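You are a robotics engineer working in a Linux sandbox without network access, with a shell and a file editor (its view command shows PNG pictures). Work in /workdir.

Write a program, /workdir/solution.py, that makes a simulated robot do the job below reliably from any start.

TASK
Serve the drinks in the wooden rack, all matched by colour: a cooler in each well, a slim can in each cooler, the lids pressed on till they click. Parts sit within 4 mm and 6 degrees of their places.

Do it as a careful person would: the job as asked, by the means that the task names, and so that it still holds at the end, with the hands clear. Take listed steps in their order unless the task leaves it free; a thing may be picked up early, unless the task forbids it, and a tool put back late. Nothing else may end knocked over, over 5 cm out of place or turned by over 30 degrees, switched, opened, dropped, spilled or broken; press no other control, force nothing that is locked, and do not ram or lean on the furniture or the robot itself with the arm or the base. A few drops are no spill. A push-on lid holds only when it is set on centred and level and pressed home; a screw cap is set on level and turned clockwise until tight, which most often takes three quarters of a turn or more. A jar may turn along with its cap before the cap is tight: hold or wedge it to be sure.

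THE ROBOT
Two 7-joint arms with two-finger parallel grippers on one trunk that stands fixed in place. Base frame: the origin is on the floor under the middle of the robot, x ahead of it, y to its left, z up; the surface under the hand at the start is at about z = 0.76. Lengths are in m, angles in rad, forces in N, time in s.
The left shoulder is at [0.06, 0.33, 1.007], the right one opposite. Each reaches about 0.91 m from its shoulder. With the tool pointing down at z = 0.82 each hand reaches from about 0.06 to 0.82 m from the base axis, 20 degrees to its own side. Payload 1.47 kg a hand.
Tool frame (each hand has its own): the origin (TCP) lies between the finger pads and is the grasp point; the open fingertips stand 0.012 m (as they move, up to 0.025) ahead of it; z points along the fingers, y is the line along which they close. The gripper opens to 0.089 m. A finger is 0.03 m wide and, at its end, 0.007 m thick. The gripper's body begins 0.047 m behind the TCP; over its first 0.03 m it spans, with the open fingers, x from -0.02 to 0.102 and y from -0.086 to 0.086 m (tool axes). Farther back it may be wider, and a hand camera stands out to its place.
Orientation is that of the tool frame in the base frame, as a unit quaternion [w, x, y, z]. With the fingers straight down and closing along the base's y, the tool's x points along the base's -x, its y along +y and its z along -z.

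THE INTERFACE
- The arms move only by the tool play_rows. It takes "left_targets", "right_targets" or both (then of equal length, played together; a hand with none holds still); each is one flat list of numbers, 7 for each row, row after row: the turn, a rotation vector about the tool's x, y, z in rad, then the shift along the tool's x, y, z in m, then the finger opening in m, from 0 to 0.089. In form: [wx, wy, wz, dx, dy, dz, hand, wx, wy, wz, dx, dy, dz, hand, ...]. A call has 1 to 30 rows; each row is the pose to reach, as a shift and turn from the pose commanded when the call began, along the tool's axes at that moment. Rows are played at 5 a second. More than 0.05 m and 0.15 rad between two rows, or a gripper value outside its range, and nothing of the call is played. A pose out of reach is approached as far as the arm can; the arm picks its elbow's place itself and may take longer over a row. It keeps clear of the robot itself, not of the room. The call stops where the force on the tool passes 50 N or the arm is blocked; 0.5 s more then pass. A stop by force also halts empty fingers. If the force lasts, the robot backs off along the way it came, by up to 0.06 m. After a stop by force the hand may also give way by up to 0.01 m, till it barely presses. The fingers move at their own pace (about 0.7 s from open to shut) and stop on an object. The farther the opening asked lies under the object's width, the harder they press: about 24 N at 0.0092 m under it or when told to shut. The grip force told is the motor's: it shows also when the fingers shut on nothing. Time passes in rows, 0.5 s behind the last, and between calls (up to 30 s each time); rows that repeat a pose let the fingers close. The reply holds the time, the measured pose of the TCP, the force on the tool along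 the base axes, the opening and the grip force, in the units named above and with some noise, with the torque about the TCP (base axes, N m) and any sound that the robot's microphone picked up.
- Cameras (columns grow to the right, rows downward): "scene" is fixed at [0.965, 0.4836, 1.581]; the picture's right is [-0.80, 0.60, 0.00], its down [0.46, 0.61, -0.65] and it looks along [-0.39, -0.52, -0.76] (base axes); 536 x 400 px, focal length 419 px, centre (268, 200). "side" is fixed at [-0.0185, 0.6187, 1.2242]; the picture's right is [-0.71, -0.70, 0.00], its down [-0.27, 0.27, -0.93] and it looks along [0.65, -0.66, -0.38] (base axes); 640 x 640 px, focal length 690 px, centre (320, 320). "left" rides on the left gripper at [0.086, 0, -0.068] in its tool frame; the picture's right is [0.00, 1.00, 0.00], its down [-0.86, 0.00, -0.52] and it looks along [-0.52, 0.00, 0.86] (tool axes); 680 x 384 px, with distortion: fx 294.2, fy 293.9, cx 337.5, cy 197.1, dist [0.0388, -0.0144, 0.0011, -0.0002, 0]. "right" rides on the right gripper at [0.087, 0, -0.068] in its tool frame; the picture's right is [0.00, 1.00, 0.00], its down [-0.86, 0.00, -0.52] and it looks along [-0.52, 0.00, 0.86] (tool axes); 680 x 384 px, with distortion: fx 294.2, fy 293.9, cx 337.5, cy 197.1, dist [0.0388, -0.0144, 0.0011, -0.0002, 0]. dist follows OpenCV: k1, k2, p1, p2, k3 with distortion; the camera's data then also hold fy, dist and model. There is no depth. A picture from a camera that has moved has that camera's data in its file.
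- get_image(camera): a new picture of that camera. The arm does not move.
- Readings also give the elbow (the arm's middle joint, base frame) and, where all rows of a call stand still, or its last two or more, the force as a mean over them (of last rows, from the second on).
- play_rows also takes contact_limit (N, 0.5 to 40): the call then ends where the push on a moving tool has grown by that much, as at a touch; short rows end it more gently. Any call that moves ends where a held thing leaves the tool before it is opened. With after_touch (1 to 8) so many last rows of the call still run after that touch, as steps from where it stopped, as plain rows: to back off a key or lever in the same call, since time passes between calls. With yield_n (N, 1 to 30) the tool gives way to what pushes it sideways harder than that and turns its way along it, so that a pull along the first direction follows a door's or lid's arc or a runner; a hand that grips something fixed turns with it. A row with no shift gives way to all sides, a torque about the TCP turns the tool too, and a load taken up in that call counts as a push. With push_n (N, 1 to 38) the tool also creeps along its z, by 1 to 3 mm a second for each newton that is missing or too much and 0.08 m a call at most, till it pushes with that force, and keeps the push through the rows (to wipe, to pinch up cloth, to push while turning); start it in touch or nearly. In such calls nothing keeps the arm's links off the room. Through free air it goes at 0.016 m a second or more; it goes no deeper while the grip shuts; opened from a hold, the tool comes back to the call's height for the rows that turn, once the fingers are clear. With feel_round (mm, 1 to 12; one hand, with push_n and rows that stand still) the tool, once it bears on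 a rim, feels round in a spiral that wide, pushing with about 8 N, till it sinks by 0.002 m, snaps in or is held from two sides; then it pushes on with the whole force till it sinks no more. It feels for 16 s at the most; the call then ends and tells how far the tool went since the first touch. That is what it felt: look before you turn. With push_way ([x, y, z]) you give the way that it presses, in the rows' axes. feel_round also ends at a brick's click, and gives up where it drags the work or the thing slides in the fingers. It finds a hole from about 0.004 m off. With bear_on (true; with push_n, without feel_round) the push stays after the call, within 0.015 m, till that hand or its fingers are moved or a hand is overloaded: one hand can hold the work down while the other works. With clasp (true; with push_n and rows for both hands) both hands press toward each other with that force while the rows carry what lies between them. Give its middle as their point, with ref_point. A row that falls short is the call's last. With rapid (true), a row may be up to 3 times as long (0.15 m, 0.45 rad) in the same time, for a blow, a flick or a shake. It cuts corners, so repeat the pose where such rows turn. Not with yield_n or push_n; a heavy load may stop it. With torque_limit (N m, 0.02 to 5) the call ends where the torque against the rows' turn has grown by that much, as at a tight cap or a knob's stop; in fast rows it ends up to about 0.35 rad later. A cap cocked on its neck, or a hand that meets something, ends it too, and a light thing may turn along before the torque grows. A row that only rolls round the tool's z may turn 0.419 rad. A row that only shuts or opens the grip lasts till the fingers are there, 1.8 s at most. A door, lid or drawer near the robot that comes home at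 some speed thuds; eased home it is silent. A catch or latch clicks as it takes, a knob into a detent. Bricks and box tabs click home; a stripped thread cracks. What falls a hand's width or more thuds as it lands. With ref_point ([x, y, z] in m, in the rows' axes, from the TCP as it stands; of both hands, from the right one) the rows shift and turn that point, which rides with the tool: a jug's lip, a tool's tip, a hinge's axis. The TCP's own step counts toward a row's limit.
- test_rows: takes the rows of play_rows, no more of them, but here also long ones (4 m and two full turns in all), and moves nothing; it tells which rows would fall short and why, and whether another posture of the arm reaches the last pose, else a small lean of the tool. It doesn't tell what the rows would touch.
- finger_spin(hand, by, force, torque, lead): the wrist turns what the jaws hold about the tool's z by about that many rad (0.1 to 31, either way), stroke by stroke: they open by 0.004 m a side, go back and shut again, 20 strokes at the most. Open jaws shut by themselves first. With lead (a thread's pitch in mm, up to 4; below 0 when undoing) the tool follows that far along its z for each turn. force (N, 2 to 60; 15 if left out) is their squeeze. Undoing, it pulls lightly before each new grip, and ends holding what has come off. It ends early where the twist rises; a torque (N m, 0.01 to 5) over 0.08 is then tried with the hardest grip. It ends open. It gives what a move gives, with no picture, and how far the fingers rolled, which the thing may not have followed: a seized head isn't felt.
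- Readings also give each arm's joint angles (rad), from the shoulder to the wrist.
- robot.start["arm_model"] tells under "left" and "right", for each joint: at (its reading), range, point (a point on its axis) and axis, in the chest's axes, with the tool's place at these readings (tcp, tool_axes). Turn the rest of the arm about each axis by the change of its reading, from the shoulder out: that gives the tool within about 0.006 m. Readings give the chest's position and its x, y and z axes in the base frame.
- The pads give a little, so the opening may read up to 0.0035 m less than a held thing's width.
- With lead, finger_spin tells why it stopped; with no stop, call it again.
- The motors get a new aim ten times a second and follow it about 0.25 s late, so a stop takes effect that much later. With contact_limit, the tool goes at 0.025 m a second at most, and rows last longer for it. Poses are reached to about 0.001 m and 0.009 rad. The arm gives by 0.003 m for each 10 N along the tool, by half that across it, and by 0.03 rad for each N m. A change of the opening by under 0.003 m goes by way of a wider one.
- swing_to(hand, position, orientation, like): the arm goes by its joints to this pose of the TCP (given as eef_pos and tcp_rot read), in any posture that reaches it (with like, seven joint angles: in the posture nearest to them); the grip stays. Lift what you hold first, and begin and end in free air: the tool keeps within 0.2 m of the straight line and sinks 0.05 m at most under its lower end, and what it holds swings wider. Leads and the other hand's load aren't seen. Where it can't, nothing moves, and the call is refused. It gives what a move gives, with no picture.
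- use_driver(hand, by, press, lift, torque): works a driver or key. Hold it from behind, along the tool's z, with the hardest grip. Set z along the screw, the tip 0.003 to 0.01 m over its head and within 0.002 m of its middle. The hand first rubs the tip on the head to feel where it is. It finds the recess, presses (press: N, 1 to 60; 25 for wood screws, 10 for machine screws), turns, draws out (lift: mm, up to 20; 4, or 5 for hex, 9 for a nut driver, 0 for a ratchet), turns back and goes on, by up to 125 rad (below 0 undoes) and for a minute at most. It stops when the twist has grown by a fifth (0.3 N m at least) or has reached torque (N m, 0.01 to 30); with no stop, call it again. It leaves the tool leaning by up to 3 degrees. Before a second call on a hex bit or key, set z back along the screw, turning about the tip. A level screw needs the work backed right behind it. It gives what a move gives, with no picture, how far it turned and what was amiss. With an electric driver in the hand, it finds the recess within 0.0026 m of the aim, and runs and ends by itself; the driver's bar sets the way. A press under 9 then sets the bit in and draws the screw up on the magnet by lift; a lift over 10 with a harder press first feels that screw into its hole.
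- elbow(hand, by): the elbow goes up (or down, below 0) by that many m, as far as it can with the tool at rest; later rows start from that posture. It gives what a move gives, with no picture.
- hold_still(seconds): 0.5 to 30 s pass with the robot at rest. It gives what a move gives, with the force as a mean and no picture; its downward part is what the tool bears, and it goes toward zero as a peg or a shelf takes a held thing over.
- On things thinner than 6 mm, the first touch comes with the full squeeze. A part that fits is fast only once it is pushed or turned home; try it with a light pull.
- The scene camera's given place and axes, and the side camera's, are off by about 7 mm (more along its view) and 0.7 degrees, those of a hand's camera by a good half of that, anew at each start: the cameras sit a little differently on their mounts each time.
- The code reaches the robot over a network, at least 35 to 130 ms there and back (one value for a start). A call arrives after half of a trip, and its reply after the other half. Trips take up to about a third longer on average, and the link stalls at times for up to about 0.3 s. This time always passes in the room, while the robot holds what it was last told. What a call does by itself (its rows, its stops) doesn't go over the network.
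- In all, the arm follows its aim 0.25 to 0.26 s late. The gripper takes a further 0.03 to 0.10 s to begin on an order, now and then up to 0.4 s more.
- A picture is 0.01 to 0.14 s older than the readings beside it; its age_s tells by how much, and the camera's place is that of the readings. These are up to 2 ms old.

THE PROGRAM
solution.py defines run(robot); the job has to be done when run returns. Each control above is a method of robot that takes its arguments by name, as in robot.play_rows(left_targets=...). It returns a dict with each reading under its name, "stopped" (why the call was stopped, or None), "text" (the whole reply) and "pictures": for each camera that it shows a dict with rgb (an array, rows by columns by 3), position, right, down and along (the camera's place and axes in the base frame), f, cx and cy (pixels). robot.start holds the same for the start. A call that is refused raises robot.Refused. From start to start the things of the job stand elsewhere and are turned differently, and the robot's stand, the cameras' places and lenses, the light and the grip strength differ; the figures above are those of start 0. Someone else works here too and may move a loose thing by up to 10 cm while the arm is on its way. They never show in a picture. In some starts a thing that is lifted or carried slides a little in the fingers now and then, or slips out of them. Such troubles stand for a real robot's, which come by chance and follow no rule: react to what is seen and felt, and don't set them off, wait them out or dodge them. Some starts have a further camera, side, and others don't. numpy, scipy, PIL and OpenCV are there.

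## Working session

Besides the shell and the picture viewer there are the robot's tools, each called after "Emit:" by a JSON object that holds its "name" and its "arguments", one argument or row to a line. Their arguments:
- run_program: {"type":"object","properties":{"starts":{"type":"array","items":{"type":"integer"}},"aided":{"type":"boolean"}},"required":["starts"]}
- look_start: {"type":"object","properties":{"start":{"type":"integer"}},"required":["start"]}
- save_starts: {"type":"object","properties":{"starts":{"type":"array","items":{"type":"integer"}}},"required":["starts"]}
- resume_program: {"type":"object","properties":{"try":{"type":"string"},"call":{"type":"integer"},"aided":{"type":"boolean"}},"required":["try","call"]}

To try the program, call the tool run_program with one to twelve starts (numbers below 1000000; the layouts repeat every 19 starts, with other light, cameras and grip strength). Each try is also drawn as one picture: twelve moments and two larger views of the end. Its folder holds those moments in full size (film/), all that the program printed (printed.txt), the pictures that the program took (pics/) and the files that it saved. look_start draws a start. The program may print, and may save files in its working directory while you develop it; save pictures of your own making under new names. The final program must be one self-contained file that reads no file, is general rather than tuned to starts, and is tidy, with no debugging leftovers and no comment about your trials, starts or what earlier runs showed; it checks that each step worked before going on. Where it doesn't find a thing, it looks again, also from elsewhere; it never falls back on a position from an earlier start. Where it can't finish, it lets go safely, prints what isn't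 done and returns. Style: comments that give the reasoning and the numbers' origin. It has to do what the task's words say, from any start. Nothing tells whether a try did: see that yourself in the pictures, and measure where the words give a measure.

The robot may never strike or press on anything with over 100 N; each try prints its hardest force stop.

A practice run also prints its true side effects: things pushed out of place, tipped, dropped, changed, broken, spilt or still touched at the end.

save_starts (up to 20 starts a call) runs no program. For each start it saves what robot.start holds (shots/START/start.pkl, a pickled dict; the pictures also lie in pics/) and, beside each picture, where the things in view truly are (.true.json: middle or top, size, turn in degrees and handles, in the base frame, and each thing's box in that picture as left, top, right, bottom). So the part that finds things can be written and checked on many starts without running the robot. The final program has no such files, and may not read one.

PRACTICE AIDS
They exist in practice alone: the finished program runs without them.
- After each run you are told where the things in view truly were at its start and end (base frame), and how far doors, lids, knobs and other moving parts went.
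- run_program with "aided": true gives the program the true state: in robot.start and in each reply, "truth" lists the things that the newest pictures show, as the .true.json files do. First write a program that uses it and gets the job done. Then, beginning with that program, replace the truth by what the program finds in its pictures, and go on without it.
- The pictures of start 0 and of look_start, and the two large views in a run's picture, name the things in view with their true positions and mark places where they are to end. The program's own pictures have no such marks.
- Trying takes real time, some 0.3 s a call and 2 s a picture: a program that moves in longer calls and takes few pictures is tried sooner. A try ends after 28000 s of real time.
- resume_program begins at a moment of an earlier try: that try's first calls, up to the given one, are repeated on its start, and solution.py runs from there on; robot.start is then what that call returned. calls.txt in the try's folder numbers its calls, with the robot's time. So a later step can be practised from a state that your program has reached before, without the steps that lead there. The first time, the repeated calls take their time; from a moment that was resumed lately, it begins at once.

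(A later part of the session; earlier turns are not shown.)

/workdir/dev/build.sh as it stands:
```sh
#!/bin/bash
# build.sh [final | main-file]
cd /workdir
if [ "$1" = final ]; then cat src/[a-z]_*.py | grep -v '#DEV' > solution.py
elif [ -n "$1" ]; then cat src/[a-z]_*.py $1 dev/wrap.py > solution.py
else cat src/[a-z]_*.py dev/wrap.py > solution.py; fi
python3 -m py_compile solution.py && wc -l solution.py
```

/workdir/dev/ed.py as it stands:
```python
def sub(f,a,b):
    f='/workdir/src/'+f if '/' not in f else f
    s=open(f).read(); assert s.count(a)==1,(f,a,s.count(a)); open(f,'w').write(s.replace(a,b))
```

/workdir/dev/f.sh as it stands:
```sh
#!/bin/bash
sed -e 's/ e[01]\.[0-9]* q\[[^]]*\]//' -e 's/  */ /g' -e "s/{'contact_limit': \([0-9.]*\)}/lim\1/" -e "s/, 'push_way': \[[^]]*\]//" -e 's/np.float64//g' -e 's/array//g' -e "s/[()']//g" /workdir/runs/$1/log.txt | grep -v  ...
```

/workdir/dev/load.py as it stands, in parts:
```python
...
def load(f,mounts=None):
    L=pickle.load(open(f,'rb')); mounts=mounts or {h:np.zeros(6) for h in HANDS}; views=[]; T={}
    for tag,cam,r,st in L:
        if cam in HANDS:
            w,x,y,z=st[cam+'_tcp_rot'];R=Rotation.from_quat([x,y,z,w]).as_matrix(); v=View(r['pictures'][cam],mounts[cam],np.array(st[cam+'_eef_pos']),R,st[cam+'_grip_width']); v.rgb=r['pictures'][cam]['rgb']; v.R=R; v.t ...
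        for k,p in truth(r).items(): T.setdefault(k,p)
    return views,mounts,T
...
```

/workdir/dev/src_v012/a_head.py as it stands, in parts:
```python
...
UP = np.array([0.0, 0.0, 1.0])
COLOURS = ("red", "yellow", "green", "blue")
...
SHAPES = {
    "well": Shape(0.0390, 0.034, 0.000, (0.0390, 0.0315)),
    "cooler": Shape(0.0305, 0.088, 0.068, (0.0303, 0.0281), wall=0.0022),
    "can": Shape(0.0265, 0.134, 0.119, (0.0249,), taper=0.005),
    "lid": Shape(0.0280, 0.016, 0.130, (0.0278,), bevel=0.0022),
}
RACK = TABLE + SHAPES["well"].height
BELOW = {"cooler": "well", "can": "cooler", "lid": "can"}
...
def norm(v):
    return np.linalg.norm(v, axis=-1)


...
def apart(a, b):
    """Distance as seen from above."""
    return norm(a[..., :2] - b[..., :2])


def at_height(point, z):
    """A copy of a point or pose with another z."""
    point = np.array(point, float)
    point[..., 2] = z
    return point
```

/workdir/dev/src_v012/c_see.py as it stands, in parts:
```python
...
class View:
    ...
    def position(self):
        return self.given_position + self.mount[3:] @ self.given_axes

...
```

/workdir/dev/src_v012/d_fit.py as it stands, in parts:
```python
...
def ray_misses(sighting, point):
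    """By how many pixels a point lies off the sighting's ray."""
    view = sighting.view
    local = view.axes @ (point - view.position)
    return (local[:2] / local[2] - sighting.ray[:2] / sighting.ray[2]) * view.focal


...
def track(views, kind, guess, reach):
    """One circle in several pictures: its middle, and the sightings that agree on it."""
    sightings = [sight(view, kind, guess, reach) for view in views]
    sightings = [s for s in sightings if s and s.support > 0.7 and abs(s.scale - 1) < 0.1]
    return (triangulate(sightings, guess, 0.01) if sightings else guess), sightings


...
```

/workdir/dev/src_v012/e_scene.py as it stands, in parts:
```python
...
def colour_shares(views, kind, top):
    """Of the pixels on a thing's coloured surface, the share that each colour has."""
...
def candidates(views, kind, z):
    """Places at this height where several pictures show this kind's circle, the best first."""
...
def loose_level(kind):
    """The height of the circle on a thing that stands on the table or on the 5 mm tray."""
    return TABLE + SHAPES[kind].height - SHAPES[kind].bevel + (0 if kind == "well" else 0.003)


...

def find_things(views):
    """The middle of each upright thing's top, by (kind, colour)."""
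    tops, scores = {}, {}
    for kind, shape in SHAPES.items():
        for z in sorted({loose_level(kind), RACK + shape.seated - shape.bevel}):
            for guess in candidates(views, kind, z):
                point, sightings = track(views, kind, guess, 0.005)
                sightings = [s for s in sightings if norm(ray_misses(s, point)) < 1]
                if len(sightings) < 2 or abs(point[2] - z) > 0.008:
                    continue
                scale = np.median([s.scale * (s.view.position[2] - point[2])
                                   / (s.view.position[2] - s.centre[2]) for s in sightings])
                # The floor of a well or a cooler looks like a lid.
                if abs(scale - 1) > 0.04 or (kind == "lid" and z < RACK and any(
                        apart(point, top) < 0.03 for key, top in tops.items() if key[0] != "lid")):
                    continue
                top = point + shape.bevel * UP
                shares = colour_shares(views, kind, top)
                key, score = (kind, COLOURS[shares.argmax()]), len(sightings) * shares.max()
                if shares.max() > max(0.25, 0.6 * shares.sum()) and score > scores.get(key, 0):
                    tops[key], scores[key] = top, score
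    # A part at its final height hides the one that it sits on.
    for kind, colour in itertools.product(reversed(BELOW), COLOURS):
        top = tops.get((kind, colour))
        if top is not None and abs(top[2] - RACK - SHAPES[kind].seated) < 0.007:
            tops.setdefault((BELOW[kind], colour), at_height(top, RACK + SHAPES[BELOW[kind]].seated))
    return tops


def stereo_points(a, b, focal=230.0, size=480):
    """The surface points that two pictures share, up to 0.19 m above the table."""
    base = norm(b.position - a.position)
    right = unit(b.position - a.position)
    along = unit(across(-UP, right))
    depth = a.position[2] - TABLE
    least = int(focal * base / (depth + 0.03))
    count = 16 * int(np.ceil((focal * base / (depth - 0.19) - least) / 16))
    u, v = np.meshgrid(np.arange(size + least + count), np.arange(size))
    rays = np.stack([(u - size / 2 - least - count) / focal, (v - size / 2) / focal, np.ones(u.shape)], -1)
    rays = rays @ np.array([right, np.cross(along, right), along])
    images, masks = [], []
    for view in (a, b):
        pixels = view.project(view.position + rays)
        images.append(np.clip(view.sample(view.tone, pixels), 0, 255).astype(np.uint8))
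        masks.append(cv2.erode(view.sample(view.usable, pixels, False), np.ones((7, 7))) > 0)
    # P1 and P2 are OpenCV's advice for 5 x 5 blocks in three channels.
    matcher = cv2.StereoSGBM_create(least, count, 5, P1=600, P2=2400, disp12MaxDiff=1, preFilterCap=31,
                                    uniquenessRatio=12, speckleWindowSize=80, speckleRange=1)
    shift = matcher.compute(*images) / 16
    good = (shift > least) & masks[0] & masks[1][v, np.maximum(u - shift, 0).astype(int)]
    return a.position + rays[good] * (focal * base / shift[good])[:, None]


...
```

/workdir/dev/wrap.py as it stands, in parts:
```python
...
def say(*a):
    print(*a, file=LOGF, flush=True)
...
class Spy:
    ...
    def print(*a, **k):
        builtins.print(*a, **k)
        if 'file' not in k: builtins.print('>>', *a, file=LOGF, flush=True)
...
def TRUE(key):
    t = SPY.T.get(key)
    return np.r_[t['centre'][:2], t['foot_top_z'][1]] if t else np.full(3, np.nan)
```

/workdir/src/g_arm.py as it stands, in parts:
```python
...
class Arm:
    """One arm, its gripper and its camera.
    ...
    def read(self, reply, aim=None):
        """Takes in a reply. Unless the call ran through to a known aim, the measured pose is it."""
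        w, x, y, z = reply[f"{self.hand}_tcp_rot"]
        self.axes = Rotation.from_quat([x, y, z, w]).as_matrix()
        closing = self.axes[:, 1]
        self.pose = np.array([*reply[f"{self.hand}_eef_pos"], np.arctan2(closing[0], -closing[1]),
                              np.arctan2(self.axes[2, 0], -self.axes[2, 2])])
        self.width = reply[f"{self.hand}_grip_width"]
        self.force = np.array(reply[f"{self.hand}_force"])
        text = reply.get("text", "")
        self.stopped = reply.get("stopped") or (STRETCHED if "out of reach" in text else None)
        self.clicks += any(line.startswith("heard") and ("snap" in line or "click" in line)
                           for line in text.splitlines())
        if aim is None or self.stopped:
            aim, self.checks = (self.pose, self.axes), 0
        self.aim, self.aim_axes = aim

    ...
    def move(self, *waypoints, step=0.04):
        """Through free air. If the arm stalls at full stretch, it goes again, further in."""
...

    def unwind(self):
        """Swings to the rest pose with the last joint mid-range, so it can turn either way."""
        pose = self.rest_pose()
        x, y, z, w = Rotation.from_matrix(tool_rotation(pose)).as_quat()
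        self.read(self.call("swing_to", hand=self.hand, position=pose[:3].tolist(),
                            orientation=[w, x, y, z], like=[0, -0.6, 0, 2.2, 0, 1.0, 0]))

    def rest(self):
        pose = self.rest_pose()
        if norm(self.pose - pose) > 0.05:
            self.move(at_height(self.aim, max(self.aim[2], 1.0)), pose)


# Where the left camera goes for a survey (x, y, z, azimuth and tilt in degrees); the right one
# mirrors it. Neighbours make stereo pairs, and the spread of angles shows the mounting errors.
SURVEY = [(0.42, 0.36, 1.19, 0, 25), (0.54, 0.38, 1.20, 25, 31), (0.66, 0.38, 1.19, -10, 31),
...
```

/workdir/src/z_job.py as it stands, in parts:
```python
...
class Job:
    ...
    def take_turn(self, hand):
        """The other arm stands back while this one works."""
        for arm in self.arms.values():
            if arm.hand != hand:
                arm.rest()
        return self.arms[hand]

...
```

```bash
cd /workdir; cat > dev/t19.py <<'E'
import pickle,glob,numpy as np,sys
np.set_printoptions(precision=2,suppress=True,linewidth=200)
for f in sorted(glob.glob('runs/%s/log.pkl'%sys.argv[1])):
    try: L=pickle.load(open(f,'rb'))
    except Exception as e: print(f,e); continue
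    out=[]
    for h in ('left','right'):
        q=np.array([last[h+'_joint angles'] for n,cam,r,last in L])
        if len(q): out.append(f"{h} q1 {q[:,0].min():.1f}..{q[:,0].max():.1f} q3 {q[:,2].min():.1f}..{q[:,2].max():.1f} q5 {q[:,4].min():.1f}..{q[:,4].max():.1f} q7 {q[:,6].min():.1f}..{q[:,6].max():.1f}")
    print(f.split('/')[1],len(L),' | '.join(out))
E
python3 dev/t19.py '0*'
```

```text
002_start3 8 left q1 0.3..1.3 q3 -0.7..-0.3 q5 -0.2..-0.2 q7 -2.5..0.1 | right q1 0.7..1.4 q3 -0.8..-0.3 q5 -0.4..0.2 q7 -2.4..0.2
003_start3 14 left q1 2.2..2.3 q3 -1.5..-1.4 q5 -1.5..-0.0 q7 -3.1..-1.4 | right q1 1.2..1.2 q3 -0.6..-0.6 q5 0.3..0.3 q7 -1.0..-1.0
004_start16 16 left q1 -0.2..0.3 q3 -0.2..0.4 q5 -0.4..0.3 q7 -1.5..0.6 | right q1 0.1..0.6 q3 -0.5..0.1 q5 -0.3..0.3 q7 -1.1..0.7
004_start3 16 left q1 0.2..0.7 q3 -0.6..-0.1 q5 -0.3..0.4 q7 -1.3..0.5 | right q1 0.2..0.6 q3 -0.5..0.1 q5 -0.3..0.3 q7 -1.1..0.7
004_start32 16 left q1 -0.1..0.4 q3 -0.3..0.2 q5 -0.3..0.3 q7 -1.5..0.6 | right q1 -0.0..0.4 q3 -0.3..0.3 q5 -0.5..0.3 q7 -1.1..0.8
004_start53 16 left q1 -0.1..0.4 q3 -0.3..0.3 q5 -0.3..0.3 q7 -1.5..0.6 | right q1 0.1..0.6 q3 -0.5..0.1 q5 -0.3..0.3 q7 -1.1..0.7
005_start1 13 left q1 -0.8..-0.8 q3 -0.0..-0.0 q5 -0.0..-0.0 q7 2.3..2.3 | right q1 0.3..0.5 q3 -0.0..0.1 q5 -0.2..0.0 q7 -0.4..0.5
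006_start1 16 left q1 -2.8..-2.3 q3 0.1..0.5 q5 0.3..1.5 q7 2.4..3.1 | right q1 0.1..0.1 q3 -0.2..-0.2 q5 -0.0..-0.0 q7 -0.2..-0.2
007_start1 16 left q1 0.0..0.6 q3 -0.1..0.0 q5 0.0..0.5 q7 -1.2..0.0 | right q1 0.1..0.1 q3 -0.2..-0.2 q5 -0.0..-0.0 q7 -0.2..-0.2
008_start22 22 left q1 -0.3..0.2 q3 -0.3..0.2 q5 -0.5..0.4 q7 -1.3..0.8 | right q1 -0.3..0.2 q3 -0.1..0.5 q5 -0.7..0.4 q7 -1.2..1.0
008_start23 22 left q1 -0.3..0.2 q3 -0.3..0.2 q5 -0.5..0.4 q7 -1.3..0.8 | right q1 -0.3..0.2 q3 -0.1..0.5 q5 -0.7..0.4 q7 -1.2..1.0
008_start26 22 left q1 -0.2..0.3 q3 -0.3..0.2 q5 -0.5..0.4 q7 -1.3..0.8 | right q1 -0.3..0.2 q3 -0.1..0.6 q5 -0.8..0.5 q7 -1.2..1.0
008_start29 22 left q1 -0.3..0.2 q3 -0.3..0.2 q5 -0.5..0.4 q7 -1.3..0.8 | right q1 -0.3..0.2 q3 -0.1..0.5 q5 -0.7..0.4 q7 -1.2..1.0
008_start34 22 left q1 -0.3..0.2 q3 -0.2..0.2 q5 -0.5..0.4 q7 -1.3..0.8 | right q1 -0.3..0.2 q3 -0.1..0.5 q5 -0.7..0.5 q7 -1.2..1.0
009_start22 27 left q1 -0.3..0.2 q3 -0.2..0.3 q5 -0.5..0.4 q7 -1.3..0.8 | right q1 -0.3..0.5 q3 -0.1..0.5 q5 -0.7..0.4 q7 -1.2..1.0
009_start23 27 left q1 -0.2..0.3 q3 -0.3..0.2 q5 -0.5..0.8 q7 -1.3..0.8 | right q1 -0.4..0.2 q3 -0.1..0.5 q5 -0.7..0.4 q7 -1.2..1.0
009_start26 70 left q1 -0.2..0.6 q3 -0.5..0.2 q5 -0.5..0.4 q7 -1.3..1.3 | right q1 -1.3..0.7 q3 -0.1..1.4 q5 -0.8..0.5 q7 -1.2..1.0
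009_start38 54 left q1 -0.3..0.7 q3 -0.3..0.4 q5 -0.5..1.7 q7 -2.0..0.8 | right q1 -0.3..0.5 q3 -0.1..0.5 q5 -0.7..0.4 q7 -1.2..1.0
010_start41 103 left q1 -0.4..0.7 q3 -0.3..0.5 q5 -0.6..1.3 q7 -1.7..1.4 | right q1 -2.5..0.7 q3 -0.1..2.6 q5 -1.4..1.3 q7 -1.2..2.1
010_start42 95 left q1 -0.3..2.6 q3 -2.8..0.4 q5 -1.0..2.4 q7 -2.1..1.0 | right q1 -2.3..0.4 q3 -0.1..2.7 q5 -1.1..0.4 q7 -1.2..1.2
010_start43 102 left q1 -0.2..2.6 q3 -2.9..0.2 q5 -1.0..1.3 q7 -1.8..1.0 | right q1 -2.4..0.6 q3 -0.1..2.7 q5 -1.0..1.1 q7 -1.2..1.0
010_start44 122 left q1 -2.1..0.3 q3 -0.3..2.6 q5 -1.0..0.5 q7 -1.4..1.5 | right q1 -2.5..0.8 q3 -0.1..2.7 q5 -0.7..1.2 q7 -1.3..1.6
010_start45 95 left q1 -0.3..0.6 q3 -0.5..0.3 q5 -0.5..0.4 q7 -1.3..1.4 | right q1 -1.4..0.7 q3 -0.1..1.4 q5 -0.8..0.6 q7 -1.2..1.1
010_start46 70 left q1 -0.3..0.2 q3 -0.2..0.2 q5 -0.5..0.4 q7 -1.3..0.8 | right q1 -0.8..0.7 q3 -0.1..0.8 q5 -0.7..0.7 q7 -1.2..1.0
011_start100 114 left q1 -0.4..0.5 q3 -0.2..0.5 q5 -0.7..0.7 q7 -1.8..1.0 | right q1 -0.9..0.7 q3 -0.1..1.0 q5 -0.9..0.8 q7 -1.4..1.1
011_start101 139 left q1 -1.9..0.2 q3 -0.3..2.6 q5 -0.9..0.6 q7 -1.5..1.5 | right q1 -2.4..0.9 q3 -0.1..2.7 q5 -0.7..1.1 q7 -1.5..1.5
011_start102 238 left q1 -1.8..0.5 q3 -0.4..1.7 q5 -1.1..0.9 q7 -1.7..1.7 | right q1 -2.5..0.5 q3 -0.2..2.9 q5 -1.1..1.2 q7 -1.5..1.2
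011_start103 135 left q1 -0.6..0.2 q3 -0.3..0.5 q5 -0.8..0.7 q7 -1.5..1.0 | right q1 -1.3..0.6 q3 -0.2..1.3 q5 -0.8..0.5 q7 -1.2..1.1
011_start104 110 left q1 -0.5..0.6 q3 -0.3..0.5 q5 -0.8..0.6 q7 -1.3..1.6 | right q1 -0.3..0.8 q3 -0.2..0.6 q5 -0.7..0.5 q7 -1.2..1.0
011_start105 86 left q1 -0.3..0.2 q3 -0.3..0.2 q5 -0.5..0.4 q7 -1.3..0.8 | right q1 -0.7..0.8 q3 -0.1..0.7 q5 -0.7..0.6 q7 -1.2..1.2
011_start106 110 left q1 -0.4..1.1 q3 -1.0..0.4 q5 -0.7..0.7 q7 -1.4..1.0 | right q1 -0.5..0.7 q3 -0.2..0.7 q5 -0.7..0.8 q7 -1.2..1.0
011_start107 86 left q1 -0.3..0.5 q3 -0.3..0.6 q5 -1.0..0.4 q7 -1.3..1.7 | right q1 -2.4..0.8 q3 -0.1..2.7 q5 -1.1..0.7 q7 -1.2..1.0
011_start108 86 left q1 -0.3..0.9 q3 -0.8..0.2 q5 -0.5..0.6 q7 -1.3..1.1 | right q1 -1.6..0.9 q3 -0.1..1.7 q5 -0.8..0.7 q7 -1.2..1.2
011_start109 119 left q1 -0.3..2.7 q3 -2.8..0.2 q5 -0.6..1.2 q7 -1.8..0.8 | right q1 -2.3..0.6 q3 -0.1..2.3 q5 -0.8..0.8 q7 -1.3..1.1
012_start110 114 left q1 -0.5..0.9 q3 -0.7..0.3 q5 -0.6..1.3 q7 -2.0..1.1 | right q1 -2.2..0.4 q3 -0.2..1.9 q5 -0.8..1.3 q7 -1.2..1.0
012_start111 112 left q1 -0.5..0.7 q3 -0.5..0.5 q5 -0.8..0.6 q7 -1.3..1.4 | right q1 -0.3..0.8 q3 -0.5..0.5 q5 -0.7..0.4 q7 -1.2..1.0
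012_start112 111 left q1 -0.3..0.9 q3 -0.8..0.2 q5 -0.5..1.6 q7 -1.9..1.0 | right q1 -2.3..0.7 q3 -0.1..2.1 q5 -1.1..1.1 q7 -1.4..1.5
012_start113 90 left q1 -0.3..0.6 q3 -0.3..0.4 q5 -0.5..1.7 q7 -1.9..1.3 | right q1 -0.3..1.1 q3 -0.5..0.5 q5 -0.7..0.4 q7 -1.2..1.4
012_start114 90 left q1 -0.3..0.7 q3 -0.3..0.4 q5 -0.5..1.7 q7 -1.9..1.3 | right q1 -0.4..0.8 q3 -0.1..0.5 q5 -0.7..0.5 q7 -1.2..1.0
012_start115 90 left q1 -0.3..1.1 q3 -1.1..0.2 q5 -0.5..1.6 q7 -1.9..0.8 | right q1 -2.3..0.9 q3 -0.1..2.4 q5 -0.7..0.8 q7 -1.2..1.0
012_start116 107 left q1 -0.6..0.4 q3 -0.2..0.9 q5 -1.0..0.5 q7 -1.3..1.6 | right q1 -0.6..0.8 q3 -0.1..0.6 q5 -0.8..0.7 q7 -1.3..1.0
012_start117 136 left q1 -0.6..1.5 q3 -0.8..0.6 q5 -1.0..2.4 q7 -2.5..1.0 | right q1 -2.5..0.6 q3 -0.2..2.7 q5 -1.0..1.3 q7 -1.3..1.2
012_start118 110 left q1 -0.3..2.6 q3 -2.8..0.4 q5 -0.6..1.0 q7 -1.7..0.9 | right q1 -2.1..0.4 q3 -0.1..2.1 q5 -0.8..1.1 q7 -1.6..1.0
013_start117 0 
014_start112 0 
015_start111 0 
017_start200 113 left q1 -0.5..0.2 q3 -0.3..0.5 q5 -0.8..0.6 q7 -1.3..1.0 | right q1 -1.6..0.5 q3 -0.1..2.0 q5 -1.1..0.6 q7 -1.2..1.4
017_start204 141 left q1 -0.6..0.5 q3 -0.3..0.5 q5 -0.8..0.6 q7 -1.5..1.2 | right q1 -2.5..0.6 q3 -0.1..2.5 q5 -1.1..1.4 q7 -1.5..1.3
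017_start208 90 left q1 -0.3..0.6 q3 -0.3..0.5 q5 -0.5..1.7 q7 -1.9..1.3 | right q1 -0.3..1.0 q3 -0.4..0.5 q5 -0.7..0.4 q7 -1.2..1.3
018_start208 1 left q1 0.4..0.4 q3 0.3..0.3 q5 0.0..0.0 q7 -0.4..-0.4 | right q1 0.0..0.0 q3 -0.1..-0.1 q5 -0.1..-0.1 q7 -0.1..-0.1
019_start200 2 left q1 -0.2..-0.2 q3 0.0..0.0 q5 0.1..0.1 q7 -0.2..-0.2 | right q1 -0.1..-0.1 q3 0.6..0.6 q5 -0.6..-0.5 q7 0.2..0.3
020_start300 88 left q1 -0.3..2.4 q3 -2.8..0.3 q5 -0.5..1.3 q7 -2.1..0.8 | right q1 -0.6..0.7 q3 -0.3..1.0 q5 -0.7..0.5 q7 -1.2..1.1
020_start301 99 left q1 -0.3..0.4 q3 -0.3..0.7 q5 -1.1..0.7 q7 -1.3..1.7 | right q1 -0.6..0.6 q3 -0.2..0.9 q5 -0.7..0.4 q7 -1.2..1.0
020_start302 67 left q1 -0.3..3.1 q3 -2.8..0.2 q5 -0.8..1.6 q7 -2.2..0.8 | right q1 -0.6..0.7 q3 -0.3..0.9 q5 -0.9..0.4 q7 -1.2..1.5
020_start303 54 left q1 -0.3..0.9 q3 -1.0..0.2 q5 -0.5..1.4 q7 -2.3..0.8 | right q1 -0.4..0.6 q3 -0.2..0.6 q5 -0.8..0.5 q7 -1.2..1.5
020_start304 54 left q1 -0.3..2.4 q3 -2.9..0.2 q5 -0.5..1.6 q7 -2.0..0.8 | right q1 -0.3..0.7 q3 -0.3..0.5 q5 -0.7..0.4 q7 -1.2..1.0
020_start305 79 left q1 -0.3..0.8 q3 -0.3..0.2 q5 -0.5..1.6 q7 -1.9..0.8 | right q1 -0.3..0.8 q3 -0.3..0.5 q5 -0.7..0.4 q7 -1.2..1.0
```

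```bash
cd /workdir; grep -l "lost what" runs/*/printed.txt; for f in $(grep -l "lost what" runs/0{09,10,11,12,17}*/log.txt); do echo == $f; grep -B3 -A1 "left the tool" $f | grep -v "^   e" | cut -c1-420; done
```

```text
runs/011_start101/printed.txt
runs/011_start103/printed.txt
runs/016_start200/printed.txt
runs/016_start204/printed.txt
== runs/011_start101/log.txt
157 pic 54 right
158 R 1 t315 [562.8  14.2 881.8] az34 t9.9 F [-0.2  0.1  1.1] g52.9/28 e1.20 q[ 0.8  1.  -0.5]     [yellow can rel [ 0.6  0.5 17.2] tilt 0]
159 R 26 t320 [ 604.6 -197.7 1029.4] az13 t10.1 F [-1.1 -0.8  0.7] g41.1/0 e1.25 q[ 0.6  1.2 -0.4]  stopped in row 20 (right hand): the held thing left the tool; the commanded pose is now the measured one ['heard: thud'] 
160 R 0 t321 [ 604.3 -194.6 1029.2] az14 t10.0 F [-0.1 -0.1 -0.8] g41.1/0 e1.25 q[ 0.6  1.2 -0.4] {'seconds': 1.0}   
== runs/011_start103/log.txt
199 pic 73 right
200 R 1 t406 [640.7  21.7 881.4] az46 t20.0 F [-0.4 -1.1  0.2] g53.1/28 e1.22 q[-0.1  0.6 -0.2]     [blue can rel [ 0.4 -0.  17.6] tilt 0]
201 R 27 t409 [ 641.1   20.6 1044.2] az46 t20.0 F [-0.4 -0.3 -0.3] g40.7/0 e1.25 q[-0.1  1.  -0.2]  stopped in row 11 (right hand): the held thing left the tool; the commanded pose is now the measured one  
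202 R 0 t411 [ 641.    20.7 1044.4] az46 t20.1 F [ 0.  -0.5  0.5] g40.7/0 e1.24 q[-0.1  1.  -0.2] {'seconds': 1.0}   
```

```bash
cd /workdir; bash dev/f.sh 011_start101 | grep -n -A8 "left the tool" | cut -c1-260; bash dev/f.sh 011_start101 | grep -E "^(>>|found|pick)" | cut -c1-250; cat runs/016_start200/printed.txt runs/016_start204/printed.txt; cat runs/017_start200/printed.txt runs/017_start204/printed.txt; grep -l "lost\|left the tool" runs/*/log.txt
```

```text
192:159 R 26 t320 [ 604.6 -197.7 1029.4] az13 t10.1 F [-1.1 -0.8 0.7] g41.1/0 stopped in row 20 right hand: the held thing left the tool; the commanded pose is now the measured one [heard: thud] 
193-160 R 0 t321 [ 604.3 -194.6 1029.2] az14 t10.0 F [-0.1 -0.1 -0.8] g41.1/0 {seconds: 1.0} 
194-161 R 0 t323 [ 604.3 -194.6 1029.2] az14 t10.0 F [ 0.5 -0.6 0.4] g41.1/0 {seconds: 1.0} 
195-162 R 0 t324 [ 604.3 -194.6 1029.2] az14 t10.0 F [ 0.8 -0.1 0. ] g41.1/0 {seconds: 1.0} 
196-163 R 0 t326 [ 604.3 -194.6 1029.2] az14 t10.0 F [0.3 0.2 0.5] g41.1/0 {seconds: 1.0} 
197-164 R 0 t328 [ 604.3 -194.6 1029.2] az14 t10.0 F [-0.1 -1. -0.5] g41.1/0 {seconds: 1.0} 
198-165 R 0 t329 [ 604.3 -194.6 1029.2] az14 t10.0 F [ 0.2 -0.3 -0.7] g41.1/0 {seconds: 1.0} 
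199-166 R 0 t331 [ 604.3 -194.6 1029.2] az14 t10.0 F [-1.5 -0.6 0.3] g41.1/0 {seconds: 1.0} 
200-167 R 1 t332 [ 604.3 -194.6 1029.2] az14 t10.0 F [ 0.8 -0.6 0.4] g67.3/0 
found 16 []
pick cooler, blue right tilt 10 cost 0.9 True
pick cooler, green right tilt 28 cost 3.7 True
pick cooler, red right tilt 10 cost 1.4 True
pick cooler, yellow right tilt 42 cost 5.6 True
pick can, green right tilt 20 cost 0.9 True
pick can, blue right tilt 20 cost 1.2 True
pick can, yellow right tilt 10 cost 0.7 True
>> Looking again: the right hand lost what it held.
found 16 []
pick can, yellow right tilt 10 cost 0.7 True
pick can, red right tilt 10 cost 1.0 True
pick lid, green right tilt 16 cost 1.5 True
pick lid, blue right tilt 23 cost 2.5 True
>> Looking again: the blue lid does not show where it should be.
found 16 []
pick lid, blue right tilt 16 cost 0.9 True
pick lid, red right tilt 30 cost 4.6 True
pick lid, yellow left tilt 8 cost 2.2 False
pick lid, yellow right tilt 8 cost 0.5 True
>> All four drinks are served.
Looking again: the right hand lost what it held.
Looking again: the right hand lost what it held.
All four drinks are served.
Looking again: the right hand lost what it held.
All four drinks are served.
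Looking again: the green cooler did not go home.
All four drinks are served.
Looking again: the red cooler did not go home.
Looking again: the red cooler does not show where it should be.
All four drinks are served.
runs/009_start22/log.txt
runs/010_start45/log.txt
runs/011_start101/log.txt
runs/011_start103/log.txt
```

```bash
cd /workdir; bash dev/f.sh 011_start101 | grep -A12 "^pick can, yellow" | cut -c1-200 | grep -E "rel|pick|measure"; for r in 009_start22 010_start45; do echo == $r;  bash dev/f.sh $r | grep -B3 -A3 "left the tool" | cut -c1-260; done; grep -n "" runs/016_start200/calls.txt | sed -n 1,5p; ls runs/016_start200
```

```text
pick can, yellow right tilt 10 cost 0.7 True
measure can, yellow moved, [ 0.1, -0.5], err, [-0.1, -1. ], size -1.7 sup 0.97
154 R 5 t311 [562.7 13.6 938.1] az34 t9.8 F [0. 0.6 0.3] g67.3/0 lim5 [yellow can rel [ 1. 1. -39.1] tilt 0]
156 R 8 t314 [563.2 13.1 881.9] az34 t9.8 F [0. 0.5 0.3] g67.3/0 lim5 [yellow can rel [ 0.9 1.7 17.1] tilt 0]
158 R 1 t315 [562.8 14.2 881.8] az34 t9.9 F [-0.2 0.1 1.1] g52.9/28 [yellow can rel [ 0.6 0.5 17.2] tilt 0]
159 R 26 t320 [ 604.6 -197.7 1029.4] az13 t10.1 F [-1.1 -0.8 0.7] g41.1/0 stopped in row 20 right hand: the held thing left the tool; the commanded pose is now the measured one [heard: thud] 
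pick can, yellow right tilt 10 cost 0.7 True
measure can, yellow moved, [ 0.4, -0.4], err, [-0.4, -0.4], size -2.0 sup 1.00
218 R 5 t428 [ 602.8 -203.3 933.6] az13 t10.1 F [-0.6 -0.8 -0.1] g66.5/0 lim5 [yellow can rel [ 1.2 0. -39.6] tilt 0]
220 R 8 t430 [ 602.9 -202.9 877.9] az13 t10.2 F [-0.1 -0.2 0.1] g66.5/0 lim5 [yellow can rel [ 1. -0.3 16.1] tilt 0]
222 R 1 t432 [ 602.8 -202.9 877.9] az13 t10.2 F [0.3 0.3 0.3] g52.0/28 [yellow can rel [ 1.1 -0.4 16.1] tilt 0]
223 R 14 t435 [ 621.3 -288. 1004.3] az5 t10.2 F [ 0.9 0.2 -3.3] g52.0/28 [yellow can rel [ 0.7 -0.1 15.7] tilt 0]
measure cooler, yellow moved, [ 0.2, -0.2], err, [-1. , -0.2], size 1.2 sup 1.00
== 009_start22
53 pic 23 right
at grip None pose err [ 0.2 0.1 -0.2 -0.2 -0.4]
54 R 1 t115 [631.4 112.7 849.7] az45 t20.0 F [ 0.7 -0.1 0.3] g59.0/25 [green cooler rel [ 0.6 -0.2 3.3] tilt 0]
55 R 27 t118 [ 630.7 109.4 1006.5] az45 t20.0 F [ 0.7 -1.2 0.8] g48.8/0 stopped in row 11 right hand: the held thing left the tool; the commanded pose is now the measured one [heard: thud] 
>> the right hand was stopped: stopped in row 11 right hand: the held thing left the tool; the commanded pose is now the measured one
56 pic 24 left
57 pic 25 right
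58 pic 26 scene
== 010_start45
132 R 12 t353 [654. 67.1 880.7] az4 t20.1 F [ 0.6 0.2 -0.4] g66.4/0 lim5 [blue can rel [ 0.9 -2.2 18.3] tilt 0]
133 pic 43 right
134 R 1 t354 [654.1 66.6 881.1] az4 t20.1 F [ 0.3 -1.4 1.4] g52.7/26 [blue can rel [ 0.9 0.3 17.9] tilt 0]
135 R 27 t356 [ 654.8 67.1 1020.8] az4 t20.3 F [0.9 0. 0.3] g40.4/0 stopped in row 9 right hand: the held thing left the tool; the commanded pose is now the measured one 
>> the right hand was stopped in row 9 right hand: the held thing left the tool; the comman
136 pic 44 right
TRUTH {name: slim blue can, centre: [0.656, 0.07, 0.832], size: [0.053, 0.053, 0.134], yaw: -76.0, tilt: 0, foot_top_z: [0.765, 0.899]}
137 R 1 t357 [ 654.5 67.2 1018.1] az4 t20.1 F [-0.5 0.6 -0.9] g66.2/0 
1:1 3.6 s swing_to
2:2 7.0 s swing_to
3:3 8.3 s play_rows
4:4 8.4 s get_image
5:5 10.6 s play_rows
calls.txt
film
film.png
pics
printed.txt
solution.py
```

```bash
cd /workdir; cat > dev/m_unwind.py <<'E'


def run(robot):
    arm = Arm(robot, "left")
    say(np.array(robot.start["left_joint angles"]), arm.pose)
    try:
        arm.unwind()
    except Trouble as t:
        say(t)
    say(np.array(SPY.last["left_joint angles"]), SPY.last["text"])
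E
bash dev/build.sh dev/m_unwind.py; python3 - <<'E'
import pickle,numpy as np
from scipy.spatial.transform import Rotation as Rot
np.set_printoptions(precision=2,suppress=True,linewidth=200)
L=pickle.load(open('runs/020_start302/log.pkl','rb'))
for n,cam,r,last in L:
    if n>150 and n<200: print(n,np.array(last['left_eef_pos']),np.array(last['left_joint angles']))
E
```

```text
1410 solution.py
156 [0.36 0.38 1.14] [ 1.33 -1.29 -0.53  2.2  -0.84  1.89  0.73]
159 [0.36 0.38 1.14] [ 1.33 -1.29 -0.53  2.2  -0.84  1.89  0.73]
161 [0.36 0.38 1.14] [ 1.33 -1.29 -0.53  2.2  -0.84  1.89  0.73]
164 [0.36 0.38 1.14] [ 1.33 -1.29 -0.53  2.2  -0.84  1.88  0.73]
171 [0.36 0.38 1.14] [ 1.33 -1.29 -0.53  2.2  -0.83  1.88  0.73]
173 [0.36 0.38 1.14] [ 1.33 -1.28 -0.53  2.2  -0.83  1.88  0.73]
176 [0.36 0.38 1.14] [ 1.33 -1.28 -0.53  2.2  -0.83  1.88  0.73]
178 [0.36 0.38 1.14] [ 1.33 -1.28 -0.53  2.2  -0.83  1.88  0.73]
183 [0.36 0.38 1.14] [ 1.33 -1.28 -0.53  2.2  -0.83  1.88  0.73]
185 [0.36 0.38 1.14] [ 1.33 -1.28 -0.53  2.2  -0.83  1.88  0.73]
187 [0.36 0.38 1.14] [ 1.33 -1.28 -0.53  2.2  -0.83  1.88  0.73]
190 [0.36 0.38 1.14] [ 1.33 -1.28 -0.53  2.2  -0.83  1.88  0.73]
192 [0.36 0.38 1.14] [ 1.33 -1.28 -0.53  2.2  -0.83  1.88  0.73]
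197 [0.36 0.38 1.14] [ 1.33 -1.28 -0.53  2.2  -0.83  1.88  0.73]
199 [0.36 0.38 1.14] [ 1.32 -1.28 -0.53  2.2  -0.83  1.88  0.73]
```

Emit:
{"name": "resume_program", "arguments": {
  "try": "runs/020_start302",
  "call": 154,
  "aided": true
}}

```text
start 302: the program ran to its end; ended at 322 s after 1 calls; force stops 0; side effects: drinks red cooler was dropped, not set down; drinks green cooler was dropped, not set down; drinks yellow cooler was dropped, not set down; picture: runs/021_start302/film.png
truly, at the start (base frame, m): drinks rack middle [0.745, -0.13, 0.777], turned -90.0 degrees; red can cooler middle [0.563, 0.205, 0.809], turned -90.0 degrees; slim red can middle [0.655, 0.025, 0.832], turned -110.0 degrees; yellow can cooler middle [0.747, 0.115, 0.809], turned -90.0 degrees; slim yellow can middle [0.563, 0.115, 0.832], turned -96.0 degrees; green can cooler middle [0.655, 0.205, 0.809], turned -90.0 degrees; slim green can middle [0.545, 0.014, 0.832], turned 70.0 degrees; blue can cooler middle [0.877, 0.025, 0.804], turned 162.0 degrees; slim blue can middle [0.655, 0.115, 0.832], turned -68.0 degrees; red can lid middle [0.747, 0.205, 0.773], turned -90.0 degrees; yellow can lid middle [0.747, 0.295, 0.773], turned -90.0 degrees; green can lid middle [0.552, 0.299, 0.773], turned 89.0 degrees; blue can lid middle [0.655, 0.295, 0.773], turned -90.0 degrees; salt shaker middle [0.59, -0.21, 0.804], turned -90.0 degrees; tumbler middle [0.61, -0.35, 0.806], turned -90.0 degrees
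truly, at the end (base frame, m): drinks rack middle [0.745, -0.13, 0.777], turned -90.0 degrees; red can cooler middle [0.697, -0.083, 0.818], turned -59.0 degrees; slim red can middle [0.655, 0.025, 0.832], turned -110.0 degrees; yellow can cooler middle [0.68, -0.15, 0.838], turned -44.0 degrees; slim yellow can middle [0.563, 0.115, 0.832], turned -96.0 degrees; green can cooler middle [0.794, -0.082, 0.818], turned -1.0 degrees; slim green can middle [0.545, 0.014, 0.832], turned 70.0 degrees; blue can cooler middle [0.877, 0.025, 0.804], turned 162.0 degrees; slim blue can middle [0.655, 0.115, 0.832], turned -68.0 degrees; red can lid middle [0.747, 0.205, 0.773], turned -90.0 degrees; yellow can lid middle [0.747, 0.295, 0.773], turned -90.0 degrees; green can lid middle [0.552, 0.299, 0.773], turned 89.0 degrees; blue can lid middle [0.655, 0.295, 0.773], turned -90.0 degrees; tumbler middle [0.61, -0.35, 0.806], turned -90.0 degrees; salt shaker middle [0.59, -0.21, 0.804], turned -90.0 degrees
truly, parts that move: orange can ring pull turns from 0 (shut) to 100 (open) degrees: -0 at the start, -0 to -0 on the way, -0 at the end; selector fifth input button slides from 0 (shut) to 3 (open) mm: -0 at the start, -0 to -0 on the way, -0 at the end; selector sixth input button slides from 0 (shut) to 3 (open) mm: -0 at the start, -0 to -0 on the way, -0 at the end; cassette slot flap turns from 0 (shut) to 90 (open) degrees: -0 at the start, -0 to -0 on the way, -0 at the end; sound switch slides from 0 (shut) to 7 (open) mm: 0 at the start, 0 to 0 on the way, 0 at the end; repeat switch slides from 0 (shut) to 7 (open) mm: 0 at the start, 0 to 0 on the way, 0 at the end
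```

```bash
cd /workdir; cat runs/021_start302/log.txt | cut -c1-600; cat runs/021_start302/printed.txt
```

```text
[ 1.3 -1.3 -0.5  2.2 -0.8  1.9  0.7] [ 0.4  0.4  1.1 -0.   0.3]
1 L 0 t322 [ 360.5  380.5 1139.6] az0 t16.9 F [0.9 0.1 0.9] g75.0/0 e1.25 q[-0.   1.4 -0.1]     RACK [ 745. -130.] -90.0
[-0.1 -0.8 -0.1  2.3 -0.   1.4 -0.1] time_s: 322.2
left_eef_pos: [0.3605, 0.3805, 1.1396]
left_tcp_rot: [0.0, 0.989, 0.002, 0.147]
left_force: [0.9, 0.1, 0.9]
left_moment: [-0.02, 0.01, 0.0]
left_grip_width: 0.075
left_finger_force: 0.0
left_joint angles: [-0.058, -0.806, -0.087, 2.29, -0.028, 1.363, -0.124]
left_elbow: [-0.1139, 0.325, 1.2493]
right_eef_pos: [0.3595, -0.3792, 1.1405]
right_tcp_rot: [-0.001, 0.989, 0.0, 0.149]
right_force: [0.8, -1.3, -0.2]
right_moment: [0.01, 0.02, 0.01]
right_grip_width: 0.0889
right_finger_force: 0.1
right_joint angles: [-0.358, -0.81, 0.082, 2.286, 0.148, 1.377, -0.3]
right_elbow: [-0.1026, -0.2638, 1.2474]
chest position: [0.0, 0.0002, 1.0072]
chest axes: [[1.0, 0.0, 0.0], [0.0, 1.0, 0.0], [0.0, 0.0, 1.0]]
real time 3 cpu 1
```

```bash
cd /workdir; cp -r src dev/src_v020; cd dev; python3 - <<'E'
from ed import sub
sub('g_arm.py','''        self.force = np.array(reply[f"{self.hand}_force"])
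''','''        self.force = np.array(reply[f"{self.hand}_force"])
        self.joints = np.array(reply[f"{self.hand}_joint angles"])
''')
sub('g_arm.py','''    def unwind(self):
        """Swings to the rest pose with the last joint mid-range, so it can turn either way."""
''','''    def is_wound(self):
        """While the upper arm stands upright, joints 1 and 3 can drift apart toward their ends."""
        return np.abs(self.joints[[0, 2]]).max() > 1.0

    def unwind(self):
        """Swings to the rest pose with every roll joint mid-range, so it can turn either way."""
''')
sub('g_arm.py','''            self.move(at_height(self.aim, max(self.aim[2], 1.0)), pose)
''','''            self.move(at_height(self.aim, max(self.aim[2], 1.0)), pose)
        if self.is_wound():
            with contextlib.suppress(Trouble):
                self.unwind()
''')
sub('z_job.py','''            if arm.hand != hand:
                arm.rest()''','''            if arm.hand != hand or arm.is_wound():
                arm.rest()''')
s=open('../src/e_scene.py').read()
a=s.index('def find_things(views):'); b=s.index('def stereo_points')
s=s[:a]+'''def tops_at(views, kind, z):
    """This kind's tops whose circle is within 8 mm of this height, as (score, colour, middle)."""
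    for guess in candidates(views, kind, z):
        point, sightings = track(views, kind, guess, 0.005)
        sightings = [s for s in sightings if norm(ray_misses(s, point)) < 1]
        if len(sightings) >= 2 and abs(point[2] - z) < 0.008:
            scale = np.median([s.scale * (s.view.position[2] - point[2])
                               / (s.view.position[2] - s.centre[2]) for s in sightings])
            top = point + SHAPES[kind].bevel * UP
            shares = colour_shares(views, kind, top)
            if abs(scale - 1) < 0.04 and shares.max() > max(0.25, 0.6 * shares.sum()):
                yield len(sightings) * shares.max(), COLOURS[shares.argmax()], top


def find_things(views):
    """The middle of each upright thing's top, by (kind, colour)."""
    tops = {}

    def gather(kind, levels):
        found = [hit for z in levels for hit in tops_at(views, kind, z)]
        for _, colour, top in sorted(found, key=lambda hit: -hit[0]):
            # The rim or the floor of a well or a cooler looks like a lid.
            if kind != "lid" or not any(key[0] != "lid" and apart(top, other) < 0.03
                                        and top[2] < other[2] + 0.005 for key, other in tops.items()):
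                tops.setdefault((kind, colour), top)

    for kind, shape in SHAPES.items():
        gather(kind, {loose_level(kind), RACK + shape.seated - shape.bevel})
    # A part at its final height hides the one that it sits on.
    for kind, colour in itertools.product(reversed(BELOW), COLOURS):
        top = tops.get((kind, colour))
        if top is not None and abs(top[2] - RACK - SHAPES[kind].seated) < 0.007:
            tops.setdefault((BELOW[kind], colour), at_height(top, RACK + SHAPES[BELOW[kind]].seated))
    # One that slipped may have come to stand on the rack or on another part.
    for kind in BELOW:
        if any((kind, colour) not in tops for colour in COLOURS):
            gather(kind, loose_level(kind) + np.arange(0.012, 0.17, 0.006))
    return tops


'''+s[b:]
open('../src/e_scene.py','w').write(s)
E
cd ..; cat dev/load.py; ls dev/t1[0-8].py; head -30 dev/t5.py; cat dev/an.py
```

```text
import pickle, glob, sys, time, numpy as np
np.set_printoptions(precision=2, suppress=True, linewidth=200)
exec(''.join(open(f).read() for f in sorted(glob.glob('/workdir/src/[a-y]_*.py'))),globals())
HANDS=tuple(SIDE)
def load(f,mounts=None):
    L=pickle.load(open(f,'rb')); mounts=mounts or {h:np.zeros(6) for h in HANDS}; views=[]; T={}
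    for tag,cam,r,st in L:
        if cam in HANDS:
            w,x,y,z=st[cam+'_tcp_rot'];R=Rotation.from_quat([x,y,z,w]).as_matrix(); v=View(r['pictures'][cam],mounts[cam],np.array(st[cam+'_eef_pos']),R,st[cam+'_grip_width']); v.rgb=r['pictures'][cam]['rgb']; v.R=R; v.tcp=np.array(st[cam+'_eef_pos']); v.full=r.get('truth'); v.tag=tag; v.hand=cam; v.truth=truth(r); v.st=st; views.append(v)
        for k,p in truth(r).items(): T.setdefault(k,p)
    return views,mounts,T
def truth(r):
    T={}
    for t in r.get('truth',[]):
        if 'foot_top_z' not in t: continue
        n=t['name'].split();p=np.r_[t['centre'][:2],t['foot_top_z'][1]]
        if n[0]=='slim': T['can',n[1]]=p
        elif n[-1] in('cooler','lid'): T[n[-1],n[0]]=p
        elif n[-1]=='rack':
            Rz=turn([0,0,np.radians(t['yaw']+90)])
            for c,o in dict(red=(-1,1),green=(1,1),blue=(1,-1),yellow=(-1,-1)).items(): T['well',c]=p+Rz@np.r_[o,0]*0.048
    return T
dev/t10.py
dev/t11.py
dev/t12.py
dev/t13.py
dev/t14.py
dev/t15.py
dev/t16.py
dev/t17.py
dev/t18.py
from load import *
from layouts import layout
def synth(s):
    L=layout(s); T=truth({'truth':list(L.values())})
    g=ground_grid(*AREA,CELL); H=np.full(g.shape[:2],TABLE); H[g[...,0]<0.34]=np.nan
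    r=np.array(L['drinks rack']['centre']); ty=L['serving tray']['centre'][1] if 'serving tray' in L else r[1]+0.29
    H[(abs(g[...,0]-r[0])<0.105)&(abs(g[...,1]-r[1])<0.105)]=RACK
    for c,rad,z in (((0.715,r[1]+0.617),0.128,0.895),((0.855,ty+0.075),0.038,0.885),((0.59,r[1]-0.08),0.024,0.85),((0.61,r[1]-0.22),0.04,0.85)): H[apart(g,np.array(c))<rad]=z
    H[(g[...,0]>0.965)]=0.85
    return Scene(T,H,np.ones(H.shape,bool))
def simulate(sc):
    out=[]
    for kind in BELOW:
        while True:
            keys=[(kind,c) for c in COLOURS if not sc.is_placed(kind,c)]
            if not keys: break
            t=time.time(); p=choose_transfer(sc,keys)
            gap=hand_clearance(sc,p.hand,p.pick[None],(p.grip.width,p.grip.opening),[p.key])[0]
            s=f"{p.key[1][0]}{p.key[0][:2]}:{p.hand[0].upper()}{np.degrees(p.grip.tilt):.0f}"
            if p.cost>7 or gap<0.009: s+=f"(c{p.cost:.0f} g{gap*1000:.0f} a{p.grip.ahead*1000:.0f} d{p.grip.depth*1000:.0f} r{spare_reach(p.hand,p.pick)*1000:.0f})"
            if not p.to_seat: s+='>%.2f,%.2f'%tuple(p.place[:2])
            out.append(s); sc.tops[p.key]=p.grip.top(p.place)
            if len(out)>24: return out
    return out
if __name__=='__main__':
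  for s in (map(int,sys.argv[1:]) if sys.argv[1:] else range(19)):
    t=time.time()
    try: print(s,' '.join(simulate(synth(s))),'%.0fs'%(time.time()-t))
    except Trouble as e: print(s,e)
import re,sys,glob,numpy as np
np.set_printoptions(precision=1,suppress=True,linewidth=220)
def vec(s): return np.array([float(x) for x in s.split()])
for f in sorted(glob.glob(f'runs/{sys.argv[1]}*/log.txt')):
    L=open(f).read().split('\n'); print('==',f[5:-8],L[-2]); cur=None; out=[]
    for l in L:
        m=re.match(r"pick \('(\w+)', '(\w+)'\) (left|right) tilt (\S+) cost (\S+) (\w+)",l)
        if m: cur=f'{m[2]} {m[1]}'; first=None; out.append(f' | {m[2][0]}{m[1][:2]} {m[3][0]}{m[4]}'+('' if m[6]=='True' else ' aside')); continue
        if l.startswith('>>'): out.append(' !'+l[3:].replace('Looking again: ','').replace(' does not show where it should be',' astray')[:70])
        if l.startswith('found') and l.strip()!='found 16 []': out.append(' '+l[:120])
        if cur is None: continue
        m=re.search(r"g(\S+)/(\d+) .*\["+cur+r" rel \[([^]]*)\] tilt (\d+)",l)
        if m and int(m[2])>10:
            r=np.r_[vec(m[3]),int(m[4])]
            if first is None: first=r
            elif np.abs(r-first).max()>2.5: out.append(f' slid@{l.split()[0]}'+str(np.rint(r-first).astype(int).tolist()).replace(' ','')); first=r
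        if 'feel_round' in l: out.append(' FEEL')
        elif 'push_n' in l: out.append(' PUSH')
        for s in re.findall(r"heard: ([\w ,]+)",l): out.append(' '+s.upper())
        m=re.match(r"inserted \[([^]]*)\]",l)
        if m and abs(vec(m[1])[2])>2.5 and out[-1]!=f' i{vec(m[1])[2]:.0f}': out.append(f' i{vec(m[1])[2]:.0f}')
    print(''.join(out))
```

```bash
cd /workdir; cat > dev/m_vouch.py <<'E'


_stands = stands_at
def stands_at(view, kind, top):
    if kind == "can" and apart(top, TRUE(("can", "red"))) < 0.01:
        return False
    return _stands(view, kind, top)
E
bash dev/build.sh dev/m_vouch.py
```

```text
1426 solution.py
```

Emit:
{"name": "resume_program", "arguments": {
  "try": "runs/020_start302",
  "call": 154,
  "aided": true
}}

```text
start 302: the program ran to its end; ended at 934 s after 299 calls; force stops 0; side effects: drinks red cooler was dropped, not set down; drinks green cooler was dropped, not set down; drinks yellow cooler was dropped, not set down; picture: runs/022_start302/film.png
truly, at the start (base frame, m): drinks rack middle [0.745, -0.13, 0.777], turned -90.0 degrees; red can cooler middle [0.563, 0.205, 0.809], turned -90.0 degrees; slim red can middle [0.655, 0.025, 0.832], turned -110.0 degrees; yellow can cooler middle [0.747, 0.115, 0.809], turned -90.0 degrees; slim yellow can middle [0.563, 0.115, 0.832], turned -96.0 degrees; green can cooler middle [0.655, 0.205, 0.809], turned -90.0 degrees; slim green can middle [0.545, 0.014, 0.832], turned 70.0 degrees; blue can cooler middle [0.877, 0.025, 0.804], turned 162.0 degrees; slim blue can middle [0.655, 0.115, 0.832], turned -68.0 degrees; red can lid middle [0.747, 0.205, 0.773], turned -90.0 degrees; yellow can lid middle [0.747, 0.295, 0.773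], turned -90.0 degrees; green can lid middle [0.552, 0.299, 0.773], turned 89.0 degrees; blue can lid middle [0.655, 0.295, 0.773], turned -90.0 degrees; salt shaker middle [0.59, -0.21, 0.804], turned -90.0 degrees; tumbler middle [0.61, -0.35, 0.806], turned -90.0 degrees
truly, at the end (base frame, m): drinks rack middle [0.745, -0.13, 0.777], turned -90.0 degrees; red can cooler middle [0.697, -0.083, 0.818], turned -59.0 degrees; slim red can middle [0.697, -0.083, 0.846], turned -97.0 degrees; yellow can cooler middle [0.697, -0.179, 0.818], turned -151.0 degrees; slim yellow can middle [0.697, -0.179, 0.846], turned -124.0 degrees; green can cooler middle [0.794, -0.082, 0.818], turned -3.0 degrees; slim green can middle [0.794, -0.082, 0.846], turned 16.0 degrees; blue can cooler middle [0.794, -0.177, 0.818], turned 127.0 degrees; slim blue can middle [0.794, -0.177, 0.846], turned -100.0 degrees; red can lid middle [0.697, -0.083, 0.916], turned -128.0 degrees; yellow can lid middle [0.697, -0.179, 0.916], turned -171.0 degrees; green can lid middle [0.794, -0.082, 0.916], turned 54.0 degrees; blue can lid middle [0.794, -0.177, 0.916], turned -151.0 degrees; tumbler middle [0.61, -0.35, 0.806], turned -90.0 degrees; salt shaker middle [0.59, -0.21, 0.804], turned -90.0 degrees
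truly, parts that move: orange can ring pull turns from 0 (shut) to 100 (open) degrees: -0 at the start, -0 to -0 on the way, -0 at the end; selector fifth input button slides from 0 (shut) to 3 (open) mm: -0 at the start, -0 to -0 on the way, -0 at the end; selector sixth input button slides from 0 (shut) to 3 (open) mm: -0 at the start, -0 to -0 on the way, -0 at the end; cassette slot flap turns from 0 (shut) to 90 (open) degrees: -0 at the start, -0 to -0 on the way, -0 at the end; sound switch slides from 0 (shut) to 7 (open) mm: 0 at the start, 0 to 0 on the way, 0 at the end; repeat switch slides from 0 (shut) to 7 (open) mm: 0 at the start, 0 to 0 on the way, 0 at the end; key lock switch slides from 0 (shut) to 7 (open) mm: 0 at the start, 0 to 0 on the way, 0 at the end; recorder stop button slides from 0 (shut) to 2 (open) mm: -0 at the start, -0 to -0 on the way, -0 at the end
Looking again: the red can does not show where it should be.
All four drinks are served.
```

```bash
cd /workdir; python3 dev/an.py 022; grep -E "^(found|pick|>>)" runs/022_start302/log.txt | cut -c1-200; python3 dev/t19.py '022*'; grep -c swing runs/022_start302/calls.txt; grep REFUSED runs/022_start302/log.txt
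```

```text
== 022_start302 real time 1502 cpu 151
 | yco r28 | bco r47 | bca r20 | gca r28 | yca r10 | rca r10 !the red can astray. | rca r10 | gli r23 SNAP | rli l23 SNAP | yli l30 SNAP | bli l8 aside | bli r16 SNAP !All four drinks are served.
found 16 []
pick ('cooler', 'yellow') right tilt 28 cost 4.8 True
pick ('cooler', 'blue') right tilt 47 cost 11.7 True
pick ('can', 'blue') right tilt 20 cost 1.0 True
pick ('can', 'green') right tilt 28 cost 1.7 True
pick ('can', 'yellow') right tilt 10 cost 0.7 True
pick ('can', 'red') right tilt 10 cost 1.0 True
>> Looking again: the red can does not show where it should be.
found 16 []
pick ('can', 'red') right tilt 10 cost 0.9 True
pick ('lid', 'green') right tilt 23 cost 2.8 True
pick ('lid', 'red') left tilt 23 cost 2.6 True
pick ('lid', 'yellow') left tilt 30 cost 6.0 True
pick ('lid', 'blue') left tilt 8 cost 0.8 False
pick ('lid', 'blue') right tilt 16 cost 1.7 True
>> All four drinks are served.
022_start302 104 left q1 -0.5..0.3 q3 -0.3..0.8 q5 -0.9..0.6 q7 -1.3..1.5 | right q1 -0.3..1.2 q3 -0.9..0.5 q5 -0.9..0.5 q7 -1.2..1.5
4
```

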